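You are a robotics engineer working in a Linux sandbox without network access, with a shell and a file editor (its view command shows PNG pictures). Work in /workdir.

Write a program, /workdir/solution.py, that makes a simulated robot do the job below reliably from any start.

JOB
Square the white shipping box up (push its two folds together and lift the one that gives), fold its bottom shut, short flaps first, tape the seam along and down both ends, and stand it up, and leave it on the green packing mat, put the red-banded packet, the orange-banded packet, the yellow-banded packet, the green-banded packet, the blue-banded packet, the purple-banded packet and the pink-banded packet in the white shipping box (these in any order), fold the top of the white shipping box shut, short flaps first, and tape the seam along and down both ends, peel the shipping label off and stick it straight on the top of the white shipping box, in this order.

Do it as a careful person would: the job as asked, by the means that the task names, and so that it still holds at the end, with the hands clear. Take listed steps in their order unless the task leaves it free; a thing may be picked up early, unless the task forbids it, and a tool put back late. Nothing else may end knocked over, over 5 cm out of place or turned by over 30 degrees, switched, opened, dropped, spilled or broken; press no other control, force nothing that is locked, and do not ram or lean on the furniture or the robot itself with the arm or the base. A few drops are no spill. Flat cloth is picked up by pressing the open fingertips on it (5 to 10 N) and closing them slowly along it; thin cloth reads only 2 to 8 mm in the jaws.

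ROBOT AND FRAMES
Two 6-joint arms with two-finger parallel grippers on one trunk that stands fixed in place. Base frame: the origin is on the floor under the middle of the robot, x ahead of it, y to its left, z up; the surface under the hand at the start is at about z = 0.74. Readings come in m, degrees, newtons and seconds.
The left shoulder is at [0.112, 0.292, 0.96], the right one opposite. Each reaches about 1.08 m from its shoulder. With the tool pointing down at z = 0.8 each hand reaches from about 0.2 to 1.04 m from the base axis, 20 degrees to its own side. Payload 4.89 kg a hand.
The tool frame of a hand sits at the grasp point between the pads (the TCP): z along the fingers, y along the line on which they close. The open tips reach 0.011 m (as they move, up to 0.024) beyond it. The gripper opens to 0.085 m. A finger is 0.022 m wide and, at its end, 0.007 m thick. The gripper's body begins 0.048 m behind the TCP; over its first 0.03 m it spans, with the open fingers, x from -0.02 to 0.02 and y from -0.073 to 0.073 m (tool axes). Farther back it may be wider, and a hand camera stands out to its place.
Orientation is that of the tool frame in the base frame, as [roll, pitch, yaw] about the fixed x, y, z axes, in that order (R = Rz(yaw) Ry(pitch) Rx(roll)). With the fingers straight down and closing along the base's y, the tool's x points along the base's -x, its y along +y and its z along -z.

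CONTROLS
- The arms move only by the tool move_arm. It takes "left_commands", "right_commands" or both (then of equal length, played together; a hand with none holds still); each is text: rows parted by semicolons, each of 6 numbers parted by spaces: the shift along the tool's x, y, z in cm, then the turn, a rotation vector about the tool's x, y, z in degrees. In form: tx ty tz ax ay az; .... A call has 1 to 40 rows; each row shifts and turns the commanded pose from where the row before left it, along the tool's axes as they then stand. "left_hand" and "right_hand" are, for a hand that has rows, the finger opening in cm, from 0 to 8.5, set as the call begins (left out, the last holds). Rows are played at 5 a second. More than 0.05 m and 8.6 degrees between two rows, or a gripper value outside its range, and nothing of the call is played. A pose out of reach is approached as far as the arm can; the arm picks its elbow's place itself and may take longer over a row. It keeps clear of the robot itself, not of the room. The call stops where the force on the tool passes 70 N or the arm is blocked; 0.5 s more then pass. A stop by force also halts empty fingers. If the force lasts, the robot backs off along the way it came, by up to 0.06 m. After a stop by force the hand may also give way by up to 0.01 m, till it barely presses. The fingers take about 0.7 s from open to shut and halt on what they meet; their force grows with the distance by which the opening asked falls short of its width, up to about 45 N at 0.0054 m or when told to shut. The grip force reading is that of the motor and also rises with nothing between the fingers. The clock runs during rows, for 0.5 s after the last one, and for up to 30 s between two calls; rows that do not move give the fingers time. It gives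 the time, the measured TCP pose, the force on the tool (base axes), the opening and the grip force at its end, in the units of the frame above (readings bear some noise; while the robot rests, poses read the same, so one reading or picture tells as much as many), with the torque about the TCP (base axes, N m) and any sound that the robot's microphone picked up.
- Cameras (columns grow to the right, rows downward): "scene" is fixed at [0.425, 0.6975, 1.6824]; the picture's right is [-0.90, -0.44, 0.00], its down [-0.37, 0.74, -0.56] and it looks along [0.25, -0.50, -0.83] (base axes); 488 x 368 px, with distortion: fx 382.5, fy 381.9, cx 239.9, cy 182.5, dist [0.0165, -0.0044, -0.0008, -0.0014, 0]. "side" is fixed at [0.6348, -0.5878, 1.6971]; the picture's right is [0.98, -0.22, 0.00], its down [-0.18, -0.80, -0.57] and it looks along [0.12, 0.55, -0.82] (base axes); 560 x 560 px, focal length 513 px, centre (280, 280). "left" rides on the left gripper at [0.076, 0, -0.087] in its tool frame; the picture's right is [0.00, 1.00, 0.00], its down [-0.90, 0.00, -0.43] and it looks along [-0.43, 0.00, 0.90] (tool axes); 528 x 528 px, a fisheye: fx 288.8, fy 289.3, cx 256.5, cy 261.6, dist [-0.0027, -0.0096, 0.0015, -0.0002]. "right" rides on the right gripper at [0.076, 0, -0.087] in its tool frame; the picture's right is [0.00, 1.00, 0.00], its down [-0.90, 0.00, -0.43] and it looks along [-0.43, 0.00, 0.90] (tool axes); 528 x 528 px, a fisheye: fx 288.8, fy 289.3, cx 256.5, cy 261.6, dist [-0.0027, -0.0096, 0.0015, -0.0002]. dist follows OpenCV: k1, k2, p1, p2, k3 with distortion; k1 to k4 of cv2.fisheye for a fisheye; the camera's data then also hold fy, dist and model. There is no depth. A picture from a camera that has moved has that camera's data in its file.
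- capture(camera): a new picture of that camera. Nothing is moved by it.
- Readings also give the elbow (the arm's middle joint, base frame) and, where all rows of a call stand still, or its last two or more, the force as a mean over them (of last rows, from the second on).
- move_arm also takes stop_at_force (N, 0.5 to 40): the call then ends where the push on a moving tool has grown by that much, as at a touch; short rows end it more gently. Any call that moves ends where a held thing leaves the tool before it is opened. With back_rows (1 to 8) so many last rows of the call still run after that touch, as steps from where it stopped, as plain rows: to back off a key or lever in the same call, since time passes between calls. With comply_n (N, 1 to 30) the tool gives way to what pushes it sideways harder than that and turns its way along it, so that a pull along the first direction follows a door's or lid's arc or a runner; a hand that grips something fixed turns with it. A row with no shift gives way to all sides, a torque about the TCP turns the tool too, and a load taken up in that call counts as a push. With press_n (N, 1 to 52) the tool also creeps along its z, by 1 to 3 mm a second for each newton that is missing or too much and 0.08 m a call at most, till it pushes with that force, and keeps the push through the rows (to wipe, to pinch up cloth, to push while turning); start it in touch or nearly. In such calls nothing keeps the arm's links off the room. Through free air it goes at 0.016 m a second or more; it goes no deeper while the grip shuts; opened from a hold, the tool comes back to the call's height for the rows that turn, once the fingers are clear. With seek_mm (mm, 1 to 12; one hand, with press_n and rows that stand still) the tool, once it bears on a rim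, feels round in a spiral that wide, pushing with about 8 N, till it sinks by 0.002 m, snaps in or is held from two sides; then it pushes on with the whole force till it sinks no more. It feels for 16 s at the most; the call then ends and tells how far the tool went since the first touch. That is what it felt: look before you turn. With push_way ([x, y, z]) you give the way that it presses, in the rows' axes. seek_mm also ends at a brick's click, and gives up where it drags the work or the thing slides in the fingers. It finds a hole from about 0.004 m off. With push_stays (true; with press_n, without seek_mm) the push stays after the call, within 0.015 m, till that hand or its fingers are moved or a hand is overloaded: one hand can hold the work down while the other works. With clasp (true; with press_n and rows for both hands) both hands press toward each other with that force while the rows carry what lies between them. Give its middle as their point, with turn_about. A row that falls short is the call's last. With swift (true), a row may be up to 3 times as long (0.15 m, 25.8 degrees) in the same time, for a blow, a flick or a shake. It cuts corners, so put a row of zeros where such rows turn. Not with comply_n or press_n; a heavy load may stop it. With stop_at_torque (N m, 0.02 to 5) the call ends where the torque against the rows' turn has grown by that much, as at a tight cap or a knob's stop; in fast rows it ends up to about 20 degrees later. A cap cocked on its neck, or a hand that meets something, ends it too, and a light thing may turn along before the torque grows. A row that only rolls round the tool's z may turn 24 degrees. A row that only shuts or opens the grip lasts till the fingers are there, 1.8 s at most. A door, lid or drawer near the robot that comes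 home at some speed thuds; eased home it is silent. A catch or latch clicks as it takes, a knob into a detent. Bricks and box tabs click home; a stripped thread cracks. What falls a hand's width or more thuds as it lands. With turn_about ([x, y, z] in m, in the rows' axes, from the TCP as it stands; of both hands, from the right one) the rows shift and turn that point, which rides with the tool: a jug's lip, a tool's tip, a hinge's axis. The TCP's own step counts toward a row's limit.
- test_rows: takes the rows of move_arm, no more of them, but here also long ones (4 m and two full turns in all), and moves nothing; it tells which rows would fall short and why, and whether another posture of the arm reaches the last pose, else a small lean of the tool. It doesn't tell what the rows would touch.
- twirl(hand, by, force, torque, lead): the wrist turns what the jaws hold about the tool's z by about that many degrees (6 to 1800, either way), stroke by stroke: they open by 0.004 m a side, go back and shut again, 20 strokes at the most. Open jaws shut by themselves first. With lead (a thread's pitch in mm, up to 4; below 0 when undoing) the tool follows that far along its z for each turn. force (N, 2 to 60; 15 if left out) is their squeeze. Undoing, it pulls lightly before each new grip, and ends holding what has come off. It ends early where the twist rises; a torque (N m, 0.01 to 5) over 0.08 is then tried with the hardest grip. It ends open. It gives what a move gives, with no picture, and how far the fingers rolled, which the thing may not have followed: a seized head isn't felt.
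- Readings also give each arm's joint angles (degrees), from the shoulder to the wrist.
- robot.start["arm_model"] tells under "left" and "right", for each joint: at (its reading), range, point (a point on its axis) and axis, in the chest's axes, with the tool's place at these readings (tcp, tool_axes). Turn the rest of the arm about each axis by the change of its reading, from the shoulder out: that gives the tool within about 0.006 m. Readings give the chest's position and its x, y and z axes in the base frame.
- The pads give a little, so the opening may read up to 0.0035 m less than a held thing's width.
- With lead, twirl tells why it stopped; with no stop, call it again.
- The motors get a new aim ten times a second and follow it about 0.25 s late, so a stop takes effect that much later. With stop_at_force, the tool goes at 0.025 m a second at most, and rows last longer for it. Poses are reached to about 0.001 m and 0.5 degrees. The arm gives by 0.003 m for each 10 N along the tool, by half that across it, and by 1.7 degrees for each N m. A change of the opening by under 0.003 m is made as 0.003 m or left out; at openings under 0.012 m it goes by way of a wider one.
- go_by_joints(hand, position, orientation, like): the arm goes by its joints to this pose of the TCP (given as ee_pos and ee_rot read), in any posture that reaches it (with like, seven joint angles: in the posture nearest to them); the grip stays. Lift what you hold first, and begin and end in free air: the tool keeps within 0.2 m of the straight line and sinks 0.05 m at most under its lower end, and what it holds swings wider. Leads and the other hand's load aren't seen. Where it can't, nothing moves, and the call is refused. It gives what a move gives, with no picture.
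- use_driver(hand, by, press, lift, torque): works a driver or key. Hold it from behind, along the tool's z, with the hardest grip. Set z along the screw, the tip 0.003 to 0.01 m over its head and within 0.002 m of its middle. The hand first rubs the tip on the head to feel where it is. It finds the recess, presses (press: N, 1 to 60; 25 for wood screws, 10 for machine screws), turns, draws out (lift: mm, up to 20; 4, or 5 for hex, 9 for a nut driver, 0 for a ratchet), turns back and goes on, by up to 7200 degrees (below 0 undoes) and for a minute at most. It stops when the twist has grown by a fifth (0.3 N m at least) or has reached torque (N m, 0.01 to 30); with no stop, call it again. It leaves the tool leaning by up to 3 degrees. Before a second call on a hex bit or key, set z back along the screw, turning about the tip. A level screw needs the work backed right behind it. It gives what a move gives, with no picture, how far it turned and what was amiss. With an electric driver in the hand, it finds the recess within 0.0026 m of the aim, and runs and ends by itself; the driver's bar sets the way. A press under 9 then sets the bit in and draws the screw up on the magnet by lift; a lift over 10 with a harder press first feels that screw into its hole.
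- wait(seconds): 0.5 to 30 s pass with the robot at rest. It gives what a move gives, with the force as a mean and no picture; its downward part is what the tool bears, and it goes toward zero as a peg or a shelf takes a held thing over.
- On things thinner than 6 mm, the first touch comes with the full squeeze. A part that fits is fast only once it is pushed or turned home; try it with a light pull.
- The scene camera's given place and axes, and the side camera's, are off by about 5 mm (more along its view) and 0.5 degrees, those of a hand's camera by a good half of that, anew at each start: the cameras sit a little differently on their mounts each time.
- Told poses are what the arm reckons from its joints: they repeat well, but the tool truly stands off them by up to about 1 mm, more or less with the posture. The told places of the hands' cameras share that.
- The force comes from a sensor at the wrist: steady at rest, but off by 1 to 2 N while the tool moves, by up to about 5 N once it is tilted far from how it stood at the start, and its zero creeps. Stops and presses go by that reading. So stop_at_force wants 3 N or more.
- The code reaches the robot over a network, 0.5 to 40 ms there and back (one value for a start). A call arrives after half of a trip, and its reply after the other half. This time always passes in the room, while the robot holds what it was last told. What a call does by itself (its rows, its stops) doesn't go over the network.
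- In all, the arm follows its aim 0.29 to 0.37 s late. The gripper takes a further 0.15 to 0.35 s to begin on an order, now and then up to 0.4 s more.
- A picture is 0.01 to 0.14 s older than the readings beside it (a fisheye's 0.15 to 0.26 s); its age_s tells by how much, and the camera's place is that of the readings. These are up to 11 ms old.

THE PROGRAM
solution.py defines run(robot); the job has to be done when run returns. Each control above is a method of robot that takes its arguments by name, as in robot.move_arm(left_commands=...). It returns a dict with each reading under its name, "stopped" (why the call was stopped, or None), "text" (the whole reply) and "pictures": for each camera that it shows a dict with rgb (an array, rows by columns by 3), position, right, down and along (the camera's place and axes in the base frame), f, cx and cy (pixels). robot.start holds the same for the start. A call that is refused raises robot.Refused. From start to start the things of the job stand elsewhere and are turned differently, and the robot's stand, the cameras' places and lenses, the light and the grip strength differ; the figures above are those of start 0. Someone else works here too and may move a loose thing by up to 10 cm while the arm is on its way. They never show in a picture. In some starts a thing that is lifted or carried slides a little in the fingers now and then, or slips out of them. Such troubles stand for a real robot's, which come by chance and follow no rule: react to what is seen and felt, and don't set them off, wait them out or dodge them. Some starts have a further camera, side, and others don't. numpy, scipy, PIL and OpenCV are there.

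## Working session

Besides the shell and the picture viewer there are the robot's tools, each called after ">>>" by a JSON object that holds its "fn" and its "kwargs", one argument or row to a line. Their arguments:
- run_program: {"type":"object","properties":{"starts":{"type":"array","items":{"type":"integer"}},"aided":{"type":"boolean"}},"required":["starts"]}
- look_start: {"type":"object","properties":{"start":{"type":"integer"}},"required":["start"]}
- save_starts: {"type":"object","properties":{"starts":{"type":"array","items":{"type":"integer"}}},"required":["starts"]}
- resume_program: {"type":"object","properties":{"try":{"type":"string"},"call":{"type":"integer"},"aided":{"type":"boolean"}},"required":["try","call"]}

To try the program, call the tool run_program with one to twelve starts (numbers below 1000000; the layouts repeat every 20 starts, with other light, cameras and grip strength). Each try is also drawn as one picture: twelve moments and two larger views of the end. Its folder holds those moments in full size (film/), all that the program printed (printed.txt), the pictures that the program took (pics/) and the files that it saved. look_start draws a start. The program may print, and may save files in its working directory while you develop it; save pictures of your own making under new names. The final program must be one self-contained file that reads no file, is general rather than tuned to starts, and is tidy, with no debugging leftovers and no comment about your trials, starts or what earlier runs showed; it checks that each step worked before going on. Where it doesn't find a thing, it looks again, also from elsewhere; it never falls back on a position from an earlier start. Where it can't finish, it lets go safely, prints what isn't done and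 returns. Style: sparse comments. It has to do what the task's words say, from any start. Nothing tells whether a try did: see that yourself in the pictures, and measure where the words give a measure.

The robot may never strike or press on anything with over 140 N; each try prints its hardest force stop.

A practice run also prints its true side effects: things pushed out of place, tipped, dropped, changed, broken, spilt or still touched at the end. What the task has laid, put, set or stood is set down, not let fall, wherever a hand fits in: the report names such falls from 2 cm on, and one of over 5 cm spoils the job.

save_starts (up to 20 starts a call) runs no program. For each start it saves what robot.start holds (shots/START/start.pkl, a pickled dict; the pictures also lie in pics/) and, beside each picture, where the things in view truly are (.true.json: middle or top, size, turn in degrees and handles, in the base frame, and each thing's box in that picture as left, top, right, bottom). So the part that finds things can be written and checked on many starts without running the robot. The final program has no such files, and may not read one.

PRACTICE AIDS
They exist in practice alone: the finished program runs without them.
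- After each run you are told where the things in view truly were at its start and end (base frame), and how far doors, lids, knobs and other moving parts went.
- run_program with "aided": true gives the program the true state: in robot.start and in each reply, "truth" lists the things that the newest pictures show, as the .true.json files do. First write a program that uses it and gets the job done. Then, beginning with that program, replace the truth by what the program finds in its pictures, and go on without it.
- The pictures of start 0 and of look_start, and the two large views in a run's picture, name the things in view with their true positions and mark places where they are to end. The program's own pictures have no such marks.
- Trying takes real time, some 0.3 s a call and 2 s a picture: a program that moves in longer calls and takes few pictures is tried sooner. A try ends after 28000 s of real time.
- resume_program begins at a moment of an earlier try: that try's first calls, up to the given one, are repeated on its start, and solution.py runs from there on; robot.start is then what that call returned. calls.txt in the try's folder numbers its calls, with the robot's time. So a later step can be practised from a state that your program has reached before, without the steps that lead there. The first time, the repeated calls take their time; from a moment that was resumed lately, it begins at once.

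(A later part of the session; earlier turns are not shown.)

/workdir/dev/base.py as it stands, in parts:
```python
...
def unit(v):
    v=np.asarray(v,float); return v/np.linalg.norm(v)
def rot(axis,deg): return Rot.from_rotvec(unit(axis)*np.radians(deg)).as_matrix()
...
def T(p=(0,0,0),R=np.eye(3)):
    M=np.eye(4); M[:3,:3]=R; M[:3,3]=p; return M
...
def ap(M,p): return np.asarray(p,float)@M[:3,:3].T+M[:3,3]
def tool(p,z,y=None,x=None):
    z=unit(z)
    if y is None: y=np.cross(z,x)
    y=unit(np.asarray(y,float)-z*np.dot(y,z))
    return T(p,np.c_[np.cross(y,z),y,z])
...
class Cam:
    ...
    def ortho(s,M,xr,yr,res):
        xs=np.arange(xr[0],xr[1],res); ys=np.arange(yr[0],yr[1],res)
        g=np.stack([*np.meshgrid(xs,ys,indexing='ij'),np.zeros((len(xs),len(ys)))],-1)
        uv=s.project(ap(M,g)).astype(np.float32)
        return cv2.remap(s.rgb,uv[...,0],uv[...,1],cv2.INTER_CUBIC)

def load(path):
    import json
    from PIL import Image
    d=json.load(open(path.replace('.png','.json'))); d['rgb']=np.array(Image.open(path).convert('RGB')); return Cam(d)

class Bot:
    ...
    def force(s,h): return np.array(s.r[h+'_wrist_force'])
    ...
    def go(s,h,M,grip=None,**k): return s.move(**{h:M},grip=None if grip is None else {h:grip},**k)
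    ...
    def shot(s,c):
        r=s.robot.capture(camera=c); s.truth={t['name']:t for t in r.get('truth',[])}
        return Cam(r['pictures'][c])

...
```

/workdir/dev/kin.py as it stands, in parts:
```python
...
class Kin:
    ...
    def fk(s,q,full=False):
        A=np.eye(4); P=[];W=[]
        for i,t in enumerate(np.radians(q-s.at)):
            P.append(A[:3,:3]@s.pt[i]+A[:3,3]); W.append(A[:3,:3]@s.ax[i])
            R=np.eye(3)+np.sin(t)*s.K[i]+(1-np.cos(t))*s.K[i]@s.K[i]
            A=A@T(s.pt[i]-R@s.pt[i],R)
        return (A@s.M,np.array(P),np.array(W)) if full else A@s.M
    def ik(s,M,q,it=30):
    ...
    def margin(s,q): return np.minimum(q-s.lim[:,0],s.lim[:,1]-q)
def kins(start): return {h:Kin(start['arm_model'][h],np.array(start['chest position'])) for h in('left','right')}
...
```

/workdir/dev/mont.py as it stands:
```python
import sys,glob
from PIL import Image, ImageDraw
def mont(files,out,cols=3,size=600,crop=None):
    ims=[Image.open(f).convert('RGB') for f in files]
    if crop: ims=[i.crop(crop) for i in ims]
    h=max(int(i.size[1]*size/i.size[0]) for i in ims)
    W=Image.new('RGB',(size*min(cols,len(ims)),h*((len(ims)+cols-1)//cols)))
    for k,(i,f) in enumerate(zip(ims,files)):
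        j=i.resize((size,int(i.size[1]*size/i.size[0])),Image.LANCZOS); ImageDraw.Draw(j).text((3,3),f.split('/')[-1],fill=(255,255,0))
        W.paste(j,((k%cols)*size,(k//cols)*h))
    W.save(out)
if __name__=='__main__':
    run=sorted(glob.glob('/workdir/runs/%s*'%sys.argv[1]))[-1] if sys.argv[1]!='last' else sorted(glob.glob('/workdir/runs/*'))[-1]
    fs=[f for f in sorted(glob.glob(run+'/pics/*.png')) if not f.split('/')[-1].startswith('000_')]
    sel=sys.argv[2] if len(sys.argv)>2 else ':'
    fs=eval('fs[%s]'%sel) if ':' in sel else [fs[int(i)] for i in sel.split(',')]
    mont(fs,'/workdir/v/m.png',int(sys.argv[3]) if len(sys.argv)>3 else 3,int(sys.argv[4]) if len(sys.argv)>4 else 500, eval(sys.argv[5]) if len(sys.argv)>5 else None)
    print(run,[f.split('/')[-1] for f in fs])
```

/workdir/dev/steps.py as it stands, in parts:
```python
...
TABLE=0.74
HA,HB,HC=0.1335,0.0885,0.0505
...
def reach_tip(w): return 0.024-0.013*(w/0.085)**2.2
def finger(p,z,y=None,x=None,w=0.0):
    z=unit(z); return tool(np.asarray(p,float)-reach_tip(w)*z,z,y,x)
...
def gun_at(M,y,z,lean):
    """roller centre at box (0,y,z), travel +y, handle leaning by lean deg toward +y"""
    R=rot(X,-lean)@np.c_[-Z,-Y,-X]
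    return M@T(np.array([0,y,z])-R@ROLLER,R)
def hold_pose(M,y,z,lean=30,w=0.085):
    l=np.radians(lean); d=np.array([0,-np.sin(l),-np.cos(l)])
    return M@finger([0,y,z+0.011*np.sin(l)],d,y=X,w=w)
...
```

>>> {"fn": "resume_program", "kwargs": {
  "try": "020_start0",
  "call": 68,
  "aided": true
}}

```text
start 0: the program ran to its end; ended at 267 s after 29 calls; force stops 0; side effects: parcel back bottom is still touched; parcel front bottom is still touched; pc gun is still touched; picture: runs/024_start0/film.png
truly, at the start (base frame, m): white shipping box middle [0.74, 0.135, 0.742], turned -90.0 degrees; green packing mat top [0.748, 0.05, 0.74], turned 90.0 degrees; red-banded packet middle [0.609, 0.363, 0.75], turned -157.0 degrees; white shipping box inside top [0.695, 0.135, 0.828], turned -90.0 degrees; orange-banded packet middle [0.72, 0.345, 0.75], turned -92.0 degrees; yellow-banded packet middle [0.846, 0.328, 0.75], turned 8.0 degrees; green-banded packet middle [0.919, 0.456, 0.75], turned 60.0 degrees; blue-banded packet middle [0.605, 0.477, 0.75], turned -121.0 degrees; purple-banded packet middle [0.745, 0.571, 0.75], turned -177.0 degrees; pink-banded packet middle [0.802, 0.459, 0.75], turned -40.0 degrees; shipping label middle [0.798, -0.415, 0.815], turned -90.0 degrees; white shipping box back bottom flap middle [0.646, -0.035, 0.752], turned to 0.0 degrees (shut 90.0, open 0.0); white shipping box right bottom flap middle [0.65, -0.08, 0.745], turned to -0.0 degrees (shut 90.0, open 0.0); white shipping box front bottom flap middle [0.646, 0.135, 0.742], turned to 0.0 degrees (shut 90.0, open 0.0); white shipping box back wall middle [0.74, -0.035, 0.752], turned to 178.0 degrees (shut 90.0, open 0.0); white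 shipping box right wall middle [0.74, -0.08, 0.745], turned to 2.0 degrees (shut 90.0, open 0.0)
truly, at the end (base frame, m): white shipping box middle [0.592, 0.022, 0.877], turned -81.0 degrees; red-banded packet middle [0.609, 0.363, 0.75], turned -157.0 degrees; white shipping box inside top [0.677, 0.036, 0.921], turned -81.0 degrees; orange-banded packet middle [0.719, 0.348, 0.75], turned -92.0 degrees; yellow-banded packet middle [0.846, 0.328, 0.75], turned 8.0 degrees; green-banded packet middle [0.919, 0.456, 0.75], turned 60.0 degrees; blue-banded packet middle [0.605, 0.477, 0.75], turned -121.0 degrees; purple-banded packet middle [0.745, 0.571, 0.75], turned -177.0 degrees; pink-banded packet middle [0.802, 0.459, 0.75], turned -40.0 degrees; shipping label middle [0.798, -0.415, 0.815], turned -90.0 degrees; white shipping box left bottom flap middle [0.663, 0.121, 0.92], turned to 93.8 degrees (shut 90.0, open 0.0); white shipping box left wall middle [0.658, 0.164, 0.876], turned to 88.6 degrees (shut 90.0, open 0.0); blue tape gun middle [0.692, -0.065, 1.2], turned 96.0 degrees; white shipping box front bottom flap middle [0.634, 0.029, 0.927], turned to 90.4 degrees (shut 90.0, open 0.0); white shipping box back bottom flap middle [0.721, 0.039, 0.927], turned to 90.5 degrees (shut 90.0, open 0.0); white shipping box back wall middle [0.764, 0.045, 0.877], turned to 91.4 degrees (shut 90.0, open 0.0)
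truly, parts that move: white shipping box back bottom flap turns from 90 (shut) to 0 (open) degrees: 0 at the start, 0 to 90.6 on the way, 90.5 at the end; white shipping box right bottom flap turns from 90 (shut) to 0 (open) degrees: -0 at the start, -0 to -0 on the way, -0 at the end; white shipping box front bottom flap turns from 90 (shut) to 0 (open) degrees: 0 at the start, 0 to 90.4 on the way, 90.4 at the end; white shipping box back wall turns from 90 (shut) to 0 (open) degrees: 178 at the start, 91.4 to 178 on the way, 91.4 at the end; white shipping box right wall turns from 90 (shut) to 0 (open) degrees: 2 at the start, 2 to 2 on the way, 2 at the end; white shipping box left bottom flap turns from 90 (shut) to 0 (open) degrees: 89.6 at the start, 89.6 to 94.1 on the way, 93.8 at the end; white shipping box left wall turns from 90 (shut) to 0 (open) degrees: 88.6 at the start, 88.5 to 88.6 on the way, 88.6 at the end
('force', 0.0015) [-0.  -2.1 -0.6] 
('force', 0.003) [-0.5 -3.3 -0.7] 
('force', 0.0045) [-0.  -2.8 -1.4] 
('force', 0.006) [-0.8 -5.  -1.6] 
('away', 0.02) [-0.4  0.8 -0.5] 
('away', 0.04) [-0.3  0.6 -0.6] 
('away', 0.06) [-0.2  0.3 -0.9] 
('away', 0.08) [-1.5  0.8  0.1] 
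('away', 0.1) [-1.   0.5 -0.7] 
('lean', -6) [-0.1 -2.5 -1.9] 
('lean', -10) [-0.9 -2.9 -0.8] 
('lean', -14) [-0.9 -2.  -0.9] 
('lean', -18) [-1.5 -2.5 -0.8] 
over [0. 0. 0.] 
0.065 [-0.2 -0.4  1.6] 
0.063 [0.4 0.1 3.3] 
0.061 [0.8 0.5 5.7] heard: rip 
roll [ 0.6 -1.1  7.1] heard: rip 
-39 [0.  0.9 6.2] 
-43 [-0.2 -2.2  8.8] 
-47 [-1.  -7.5 19.8] 
-52 [ -1.8 -14.5  29. ] 
up [-0.3  0.8 -0.2] 
up [-1.  -0.3 -0.8] heard: snap
```

```bash
cd /workdir; python3 dev/mont.py last -1: 1 700 "(130,130,430,430)"
```

```text
/workdir/runs/024_start0 ['125_side.png']
```

View /workdir/v/m.png

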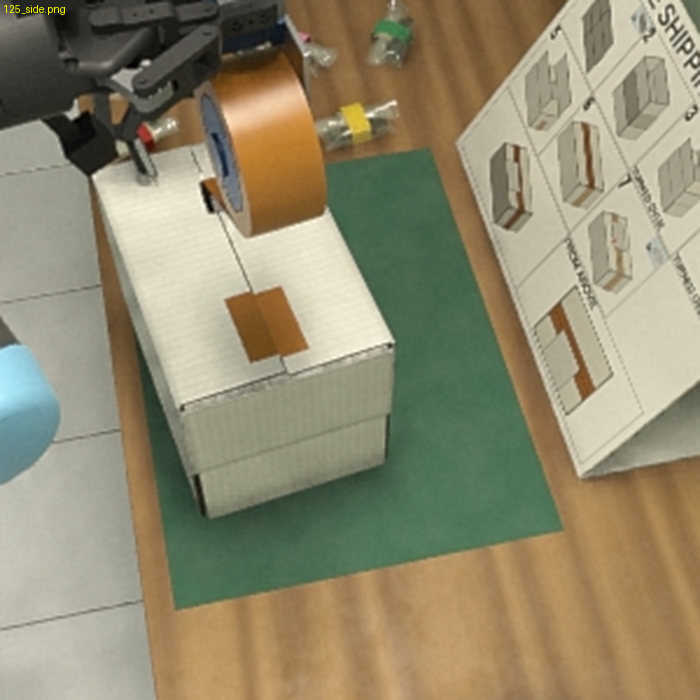

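```bash
cd /workdir
cat > solution.py <<'E'
import sys; sys.path.insert(0,'/workdir/dev')
from steps import *
def run(robot):
    b=Bot(robot); b.verbose=False
    M=T([0.678,0.035,0.877],rot(Z,9))
    HOLD=tool([0.035,0,0],-Z,-Y)
    f0=b.force('right')
    def rep(tag): print(tag,np.round((b.force('right')-f0)@M[:3,:3],1)[1:],*[l[7:] for l in b.r['text'].split('\n') if 'sound' in l or 'heard' in l],b.r['stopped'] or '',end='; ')
    G=lambda y,z,l,x=0: gun_at(M@T([x,0,0]),y,z,l)@HOLD
    b.go('left',hold_pose(M,0.10,0.040),still=2); print(b.force('left'))
    y0=-HA-RR
    b.go('right',G(y0-0.02,-0.035,-3),still=3); f0=b.force('right')
    for z in np.arange(-0.035,0.03,0.007):
        b.go('right',G(y0+0.013,z,-3),step=0.005,still=3); rep(round(z,3))
    for o in (0.01,0.02,0.03,0.04,0.05,0.06,0.08,0.1):
        b.go('right',G(y0-o,z,-3),step=0.01); rep(('away',o))
    b.go('right',G(y0-0.1,0.15,-3)); b.go('right',G(-0.05,0.15,0)); b.shot('side')
    b.go('right',G(-0.08,0.07,10),still=3); f0=b.force('right')
    for i,z in enumerate((0.064,0.0635,0.063,0.0625,0.062,0.061,0.060,0.059)):
        b.go('right',G(-0.11+0.003*i,z,10),still=3); rep(z)
        if 'rip' in b.r['text']: break
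    y=-0.11+0.003*i
    for k in range(1,13):
        b.go('right',G(y+0.005*k,z-0.001,10),still=1); rep(round(y+0.005*k,3))
    for o in (0.01,0.02,0.03,0.04,0.05,0.06,0.08,0.1):
        b.go('right',G(y+0.06,0.064+o,10),step=0.01); rep(('up',o))
    b.shot('side')
E
```

```text
(no output)
```

>>> {"fn": "resume_program", "kwargs": {
  "try": "020_start0",
  "call": 68,
  "aided": true
}}

```text
start 0: the program ran to its end; ended at 277 s after 46 calls; force stops 0; side effects: parcel back bottom is still touched; parcel front bottom is still touched; pc gun is still touched; picture: runs/025_start0/film.png
truly, at the start (base frame, m): white shipping box middle [0.74, 0.135, 0.742], turned -90.0 degrees; green packing mat top [0.748, 0.05, 0.74], turned 90.0 degrees; red-banded packet middle [0.609, 0.363, 0.75], turned -157.0 degrees; white shipping box inside top [0.695, 0.135, 0.828], turned -90.0 degrees; orange-banded packet middle [0.72, 0.345, 0.75], turned -92.0 degrees; yellow-banded packet middle [0.846, 0.328, 0.75], turned 8.0 degrees; green-banded packet middle [0.919, 0.456, 0.75], turned 60.0 degrees; blue-banded packet middle [0.605, 0.477, 0.75], turned -121.0 degrees; purple-banded packet middle [0.745, 0.571, 0.75], turned -177.0 degrees; pink-banded packet middle [0.802, 0.459, 0.75], turned -40.0 degrees; shipping label middle [0.798, -0.415, 0.815], turned -90.0 degrees; white shipping box back bottom flap middle [0.646, -0.035, 0.752], turned to 0.0 degrees (shut 90.0, open 0.0); white shipping box right bottom flap middle [0.65, -0.08, 0.745], turned to -0.0 degrees (shut 90.0, open 0.0); white shipping box front bottom flap middle [0.646, 0.135, 0.742], turned to 0.0 degrees (shut 90.0, open 0.0); white shipping box back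 wall middle [0.74, -0.035, 0.752], turned to 178.0 degrees (shut 90.0, open 0.0); white shipping box right wall middle [0.74, -0.08, 0.745], turned to 2.0 degrees (shut 90.0, open 0.0)
truly, at the end (base frame, m): white shipping box middle [0.592, 0.022, 0.877], turned -81.0 degrees; red-banded packet middle [0.609, 0.363, 0.75], turned -157.0 degrees; white shipping box inside top [0.677, 0.036, 0.921], turned -81.0 degrees; orange-banded packet middle [0.719, 0.348, 0.75], turned -92.0 degrees; yellow-banded packet middle [0.846, 0.328, 0.75], turned 8.0 degrees; green-banded packet middle [0.919, 0.456, 0.75], turned 60.0 degrees; blue-banded packet middle [0.605, 0.477, 0.75], turned -121.0 degrees; purple-banded packet middle [0.745, 0.571, 0.75], turned -177.0 degrees; pink-banded packet middle [0.802, 0.459, 0.75], turned -40.0 degrees; shipping label middle [0.798, -0.415, 0.815], turned -90.0 degrees; white shipping box left bottom flap middle [0.663, 0.121, 0.923], turned to 90.1 degrees (shut 90.0, open 0.0); white shipping box left wall middle [0.658, 0.164, 0.876], turned to 88.5 degrees (shut 90.0, open 0.0); blue tape gun middle [0.689, -0.042, 1.19], turned -78.0 degrees; white shipping box front bottom flap middle [0.634, 0.029, 0.927], turned to 90.3 degrees (shut 90.0, open 0.0); white shipping box back bottom flap middle [0.721, 0.038, 0.927], turned to 90.3 degrees (shut 90.0, open 0.0); white shipping box back wall middle [0.764, 0.045, 0.877], turned to 91.5 degrees (shut 90.0, open 0.0)
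truly, parts that move: white shipping box back bottom flap turns from 90 (shut) to 0 (open) degrees: 0 at the start, 0 to 90.3 on the way, 90.3 at the end; white shipping box right bottom flap turns from 90 (shut) to 0 (open) degrees: -0 at the start, -0 to 90.1 on the way, 90.1 at the end; white shipping box front bottom flap turns from 90 (shut) to 0 (open) degrees: 0 at the start, 0 to 90.3 on the way, 90.3 at the end; white shipping box back wall turns from 90 (shut) to 0 (open) degrees: 178 at the start, 91.4 to 178 on the way, 91.5 at the end; white shipping box right wall turns from 90 (shut) to 0 (open) degrees: 2 at the start, 2 to 2 on the way, 2 at the end; white shipping box left bottom flap turns from 90 (shut) to 0 (open) degrees: 89.6 at the start, 89.6 to 90.1 on the way, 90.1 at the end; white shipping box left wall turns from 90 (shut) to 0 (open) degrees: 88.6 at the start, 88.5 to 88.6 on the way, 88.5 at the end
[ 1.6 -1.5 27.1]
-0.035 [-6.8  1. ] ; -0.028 [-5.9 -1.3] ; -0.021 [-6.1 -0.8] ; -0.014 [-5.8 -1.7] ; -0.007 [-5.5 -1.1] ; -0.0 [-6.6 -1.1] ; 0.007 [-5.5 -1.2] rip ; 0.014 [-5.5 -1. ] ; 0.021 [-5.9 -0.4] rip ; 0.028 [-5.2 -0.9] ; ('away', 0.01) [0.3 0.2] ; ('away', 0.02) [0. 0.] ; ('away', 0.03) [0.4 0.2] ; ('away', 0.04) [ 0.4 -0.5] ; ('away', 0.05) [0.9 0.1] ; ('away', 0.06) [ 0.5 -0.6] ; ('away', 0.08) [0.3 0.6] ; ('away', 0.1) [0.6 0.5] snap ; 0.064 [ 0.5 -0.1] ; -0.105 [-0.8  1.8] ; -0.1 [-0.3  1. ] ; -0.095 [-0.4  0.4] ; -0.09 [-1.1  1.6] ; -0.085 [-0.7  1.7] ; -0.08 [-0.8  2.2] ; -0.075 [-0.7  0.8] ; -0.07 [-1.2 -0.5] ; -0.065 [-0.9  0.9] ; -0.06 [-0.7  1. ] ; -0.055 [-0.7  0.6] ; -0.05 [-0.3 -1.4] ; ('up', 0.01) [-0.8 -0.5] ; ('up', 0.02) [-0.6 -1. ] ; ('up', 0.03) [-0.4 -1.7] ; ('up', 0.04) [-0.3 -1.1] ; ('up', 0.05) [-0.1 -0.8] ; ('up',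 0.06) [ 0.2 -0.5] ; ('up', 0.08) [-0.6  0.1] ; ('up', 0.1) [-0.8 -0.3] ;
```

```bash
cd /workdir; python3 dev/mont.py last -2: 2 700 "(180,280,360,420)"
```

```text
/workdir/runs/025_start0 ['118_side.png', '143_side.png']
```

View /workdir/v/m.png

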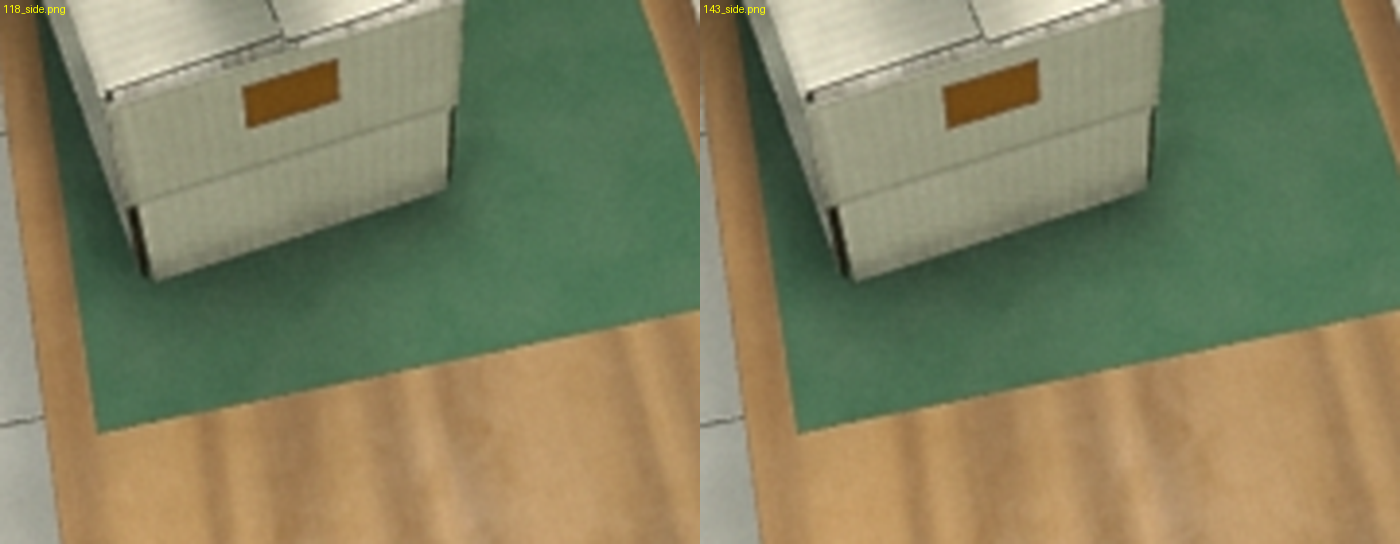

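```bash
cd /workdir
cat > dev/col.py <<'E'
from steps import *
import pickle
S0=pickle.load(open('/workdir/shots/0/start.pkl','rb')); KIN=kins(S0)
def caps(h,q,w=0.0):
    A,P,W=KIN[h].fk(q,True); z=A[:3,2]; c=A[:3,3]-0.242*z
    off=(P[1]-P[0]); lat=unit(P[4]-P[3])
    L=[('up',P[1],P[2]+off,0.06),('elb',P[2]+off*1.15,P[2],0.06),('fore',P[2],P[3],0.045),('w1',P[3]-0.02*lat,P[4]+0.01*lat,0.045),
       ('w2',P[4],c+0.015*unit(c-P[4]),0.045),('w3',c-0.015*z,A[:3,3]-0.10*z,0.042),
       ('kn',ap(A,[0,-0.045,-0.06]),ap(A,[0,0.045,-0.06]),0.025),
       ('cam',ap(A,[0.04,0,-0.12]),ap(A,[0.076,0,-0.092]),0.02),('cam2',ap(A,[-0.05,0,-0.125]),ap(A,[-0.05,0,-0.105]),0.022)]
    for s in (-1,1): L.append(('fin',ap(A,[0,s*(w/2+0.004),reach_tip(w)-0.011]),ap(A,[0,s*(0.015+w/2),-0.04]),0.011))
    return L
def gun_caps(G):
    return [('handle',ap(G,[-0.05,0,0]),ap(G,[0.07,0,0]),0.018),('roll',ap(G,[0.125,0.026,-0.001]),ap(G,[0.125,0.026,0.001]),0.058),
            ('plate',ap(G,[0.07,-0.01,-0.02]),ap(G,[0.225,-0.03,-0.02]),0.014),('roller',ap(G,[0.2325,-0.0355,-0.02]),ap(G,[0.2325,-0.0355,0.02]),0.012)]
ts=np.linspace(0,1,9)[:,None]
def pts(L): return np.concatenate([a+(b-a)*ts for _,a,b,_ in L]),np.repeat([r for *_,r in L],len(ts)),np.repeat([n for n,*_ in L],len(ts))
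def clear(A,B):
    p,r,n=pts(A); q,s,m=pts(B)
    D=np.linalg.norm(p[:,None]-q[None],axis=2)-r[:,None]-s[None]; i,j=np.unravel_index(D.argmin(),D.shape)
    return D[i,j],n[i]+'/'+m[j]
def floor(L,edge,skip=('fin',)):
    p,r,n=pts([l for l in L if l[0] not in skip]); d=np.hypot(np.maximum(p[:,2]-TABLE,0),np.maximum(edge-p[:,0],0))-r
    return d.min(),n[d.argmin()]
Q0={'left':np.array([10,20,90,110,90,0.]),'right':np.array([10,20,90,110,90,0.])}
def solve(h,M,q=None):
    q,ok=KIN[h].ik(M,Q0[h] if q is None else q,60); return q,ok and KIN[h].margin(q).min()>0 and q[2]>12
def holdT(th,x=0.05): return tool([x,0,0],[np.sin(np.radians(th)),0,-np.cos(np.radians(th))],-Y)
E
cat > /tmp/s1.py <<'E'
import sys; sys.path.insert(0,'/workdir/dev')
from col import *
np.set_printoptions(precision=2,suppress=True,linewidth=200)
path=[(-0.146,0,-40),(-0.146,0.05,-40),(-0.135,0.064,0),(-0.12,0.064,45),(-0.06,0.064,45),(0,0.064,45),(0.06,0.064,45),(0.13,0.064,45),(0.146,0.05,60),(0.146,0,60),(0.2,0,60),(0.2,0.1,60)]
for psi in (0,15,30):
  for th in (0,25):
    for mx,yc in ((0.698,0.05),(0.848,0.0),(0.748,-0.1)):
      out=[]
      for zc in (0.877,0.794):
        s,c=np.sin(np.radians(psi)),np.cos(np.radians(psi))
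        M=T([mx-0.175+HA*s+HB*c,yc,zc],rot(Z,psi))
        q=np.array([0,36,117,240-th,80,20.]); R=[];oks=''; fl=1
        for y,z,l in path:
            G=gun_at(M,y,z,l); q,ok=solve('right',G@holdT(th),q); oks+='.' if ok else 'X'
            R.append(caps('right',q,0.022)+gun_caps(G)); fl=min(fl,floor(R[-1][:9],mx-0.19)[0])
        best=(-1,)
        for s0 in (-0.08,0,0.08):
          for lt in (0,20,35):
            for lu in (-20,0,20,40,55):
                d=unit([-np.tan(np.radians(lt)),-np.tan(np.radians(lu)),-1])
                P=M@finger([0.072,s0,0.052],d,x=-Y)
                ql,ok=solve('left',P,np.array([10,30,60,110,70,-60.]))
                if not ok: continue
                Lc=caps('left',ql); cl=min(clear(Lc[:9],r) for r in R[3:])
                if cl[0]>best[0]: best=(round(cl[0],3),cl[1],s0,lt,lu)
        out.append('%s fl%.2f %s'%(oks,fl,best))
      print(psi,th,mx,yc,*out)
E
time python3 /tmp/s1.py 2>&1 | sed 's/np.float64//g; s/np.str_//g'
```

```text
0 0 0.698 0.05 ..........XX fl0.11 ((-0.009), 'kn/roll', 0, 20, 0) .........XXX fl0.03 ((0.008), 'kn/roll', 0.08, 35, 0)
0 0 0.848 0.0 ........XXXX fl0.12 ((-0.029), 'fore/handle', 0.08, 20, 40) ........XXXX fl0.05 ((-0.023), 'fore/handle', 0.08, 20, 40)
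0 0 0.748 -0.1 ............ fl0.12 ((-0.015), 'fore/handle', 0.08, 20, 20) ............ fl0.03 ((-0.012), 'kn/roll', 0.08, 20, 20)
0 25 0.698 0.05 ........XXXX fl0.21 ((-0.012), 'kn/roll', 0.08, 20, 20) ........XXXX fl0.12 ((0.007), 'kn/roll', 0.08, 35, 20)
0 25 0.848 0.0 ........XXXX fl0.19 ((-0.045), 'elb/w3', 0.08, 20, 40) ........XXXX fl0.13 ((-0.023), 'fore/handle', 0.08, 20, 40)
0 25 0.748 -0.1 ............ fl0.19 ((-0.028), 'fore/w2', 0.08, 20, 20) ............ fl0.11 ((-0.012), 'kn/roll', 0.08, 20, 20)
15 0 0.698 0.05 ............ fl0.11 ((-0.011), 'kn/roll', 0.08, 20, -20) ............ fl0.03 ((-0.011), 'kn/roll', 0.08, 20, -20)
15 0 0.848 0.0 ............ fl0.11 ((-0.033), 'w2/handle', 0.08, 0, 0) ............ fl0.03 ((-0.033), 'w2/handle', 0.08, 0, 0)
15 0 0.748 -0.1 ............ fl0.11 ((-0.03), 'w1/handle', 0.08, 0, 0) ............ fl0.03 ((-0.03), 'w1/handle', 0.08, 0, 0)
15 25 0.698 0.05 ............ fl0.19 ((-0.028), 'kn/roll', -0.08, 0, 0) ............ fl0.11 ((-0.011), 'kn/roll', 0.08, 20, -20)
15 25 0.848 0.0 ..........XX fl0.19 ((-0.038), 'fore/w2', 0.08, 0, 0) ..........XX fl0.11 ((-0.033), 'w2/handle', 0.08, 0, 0)
15 25 0.748 -0.1 ............ fl0.19 ((-0.03), 'w1/handle', 0.08, 0, 0) ............ fl0.11 ((-0.03), 'w1/handle', 0.08, 0, 0)
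30 0 0.698 0.05 ............ fl0.11 (-1,) ............ fl0.03 (-1,)
30 0 0.848 0.0 ............ fl0.11 (-1,) ............ fl0.03 (-1,)
30 0 0.748 -0.1 ............ fl0.11 (-1,) ............ fl0.03 (-1,)
30 25 0.698 0.05 ............ fl0.20 (-1,) ............ fl0.12 (-1,)
30 25 0.848 0.0 ............ fl0.20 (-1,) ............ fl0.12 (-1,)
30 25 0.748 -0.1 ............ fl0.20 (-1,) ............ fl0.13 (-1,)
real	0m9.229s
user	0m8.934s
sys	0m0.152s
```

```bash
cd /workdir; python3 - <<'E'
s=open('dev/col.py').read()
s=s.replace("""('roll',ap(G,[0.125,0.026,-0.001]),ap(G,[0.125,0.026,0.001]),0.058),""","""*[('roll',ap(G,[0.125+0.035*np.cos(a),0.026+0.035*np.sin(a),0]),ap(G,[0.125+0.035*np.cos(a+1.57),0.026+0.035*np.sin(a+1.57),0]),0.028) for a in (0,1.57,3.14,4.71)],""")
s=s.replace("q,ok=KIN[h].ik(M,Q0[h] if q is None else q,60); return","q,ok=KIN[h].ik(M,Q0[h] if q is None else q,60); q[5]=(q[5]+180)%360-180; return")
open('dev/col.py','w').write(s)
s=open('/tmp/s1.py').read()
s=s.replace("P=M@finger([0.072,s0,0.052],d,x=-Y)","P=M@finger([0.072,s0,0.052],d,x=X*sx)").replace("for s0 in (-0.08,0,0.08):","for s0,sx in [(a,b) for a in (-0.1,0,0.1) for b in (1,-1)]:").replace("ql,ok=solve('left',P,np.array([10,30,60,110,70,-60.]))","ql,ok=solve('left',P,np.array([0,30,70,110,80,0. if sx<0 else 170]))")
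s=s.replace("s0,lt,lu)","s0,sx,lt,lu)").replace("(0,15,30)","(0,15,30,45)").replace("(0,20,35)","(10,25,40)").replace("(-20,0,20,40,55)","(0,20,40,55)").replace("for th in (0,25)","for th in (15,)")
open('/tmp/s1.py','w').write(s)
E
time python3 /tmp/s1.py 2>&1 | sed 's/np.float64//g; s/np.str_//g'
```

```text
0 15 0.698 0.05 ........XXXX fl0.16 ((0.005), 'fore/handle', 0.1, 1, 25, 0) ........XXXX fl0.08 ((0.021), 'fore/handle', 0.1, 1, 25, 0)
0 15 0.848 0.0 ........XXXX fl0.17 ((-0.032), 'w1/handle', 0.1, -1, 10, 20) ........XXXX fl0.09 ((-0.016), 'w1/handle', 0.1, 1, 10, 0)
0 15 0.748 -0.1 ............ fl0.15 ((-0.015), 'w1/handle', 0.1, 1, 10, 0) ............ fl0.07 ((0.008), 'fore/handle', 0.1, 1, 25, 20)
15 15 0.698 0.05 ............ fl0.16 ((0.02), 'fore/handle', 0.1, 1, 25, 20) ............ fl0.08 ((0.026), 'cam2/plate', 0.1, 1, 25, 0)
15 15 0.848 0.0 ..........XX fl0.16 ((-0.032), 'w1/plate', 0.1, -1, 25, 55) ..........XX fl0.08 ((-0.012), 'fore/handle', 0.1, 1, 10, 0)
15 15 0.748 -0.1 ............ fl0.16 ((-0.001), 'up/w2', 0.1, -1, 40, 55) ............ fl0.08 ((0.022), 'cam2/plate', 0.1, 1, 25, 20)
30 15 0.698 0.05 ............ fl0.16 ((-0.009), 'cam2/plate', 0.1, 1, 10, 0) ............ fl0.08 ((0.007), 'up/w3', 0.1, 1, 25, 20)
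30 15 0.848 0.0 ............ fl0.16 ((0.015), 'w1/plate', 0.1, 1, 40, 55) ............ fl0.08 ((0.02), 'up/w2', 0.1, 1, 40, 40)
30 15 0.748 -0.1 ............ fl0.16 ((0.044), 'cam2/plate', 0.1, 1, 40, 40) ............ fl0.08 ((0.044), 'cam2/plate', 0.1, 1, 40, 40)
45 15 0.698 0.05 ............ fl0.16 ((0.041), 'up/w2', 0.1, 1, 40, 40) ............ fl0.08 ((0.044), 'cam2/plate', 0.1, 1, 40, 40)
45 15 0.848 0.0 ............ fl0.17 ((0.044), 'cam2/plate', 0.1, 1, 40, 40) ............ fl0.08 ((0.057), 'cam2/plate', 0.1, 1, 40, 20)
45 15 0.748 -0.1 ............ fl0.17 ((0.057), 'cam2/plate', 0.1, 1, 40, 20) ............ fl0.09 ((0.062), 'cam2/plate', 0.1, 1, 40, 0)
real	0m11.342s
user	0m11.416s
sys	0m0.064s
```

```bash
cd /workdir
python3 - <<'E'
import sys,json,pickle; sys.path.insert(0,'dev')
from base import *
from PIL import Image,ImageDraw
W=Image.new('RGB',(5*340,4*300))
for i in range(20):
    s=pickle.load(open('shots/%d/start.pkl'%i,'rb')); c=Cam(s['pictures']['side'])
    th={t['name']:t for k in s['pictures'] for t in json.load(open('shots/%d/pics/000_%s.true.json'%(i,k)))['things']}
    mx,my=th['green packing mat']['top'][:2]
    o=c.ortho(T([mx,my,0.755]),(-0.25,0.35),(-0.62,0.40),0.002)[::-1,::-1]
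    im=Image.fromarray(o).resize((340,200)); im=Image.fromarray(o).crop((0,0,510,300)).resize((340,200))
    W.paste(im,((i%5)*340,(i//5)*200)); ImageDraw.Draw(W).text(((i%5)*340+3,(i//5)*200+3),str(i),fill=(255,255,0))
W.crop((0,0,1700,800)).save('v/a.png')
E
```

```text
(no output)
```

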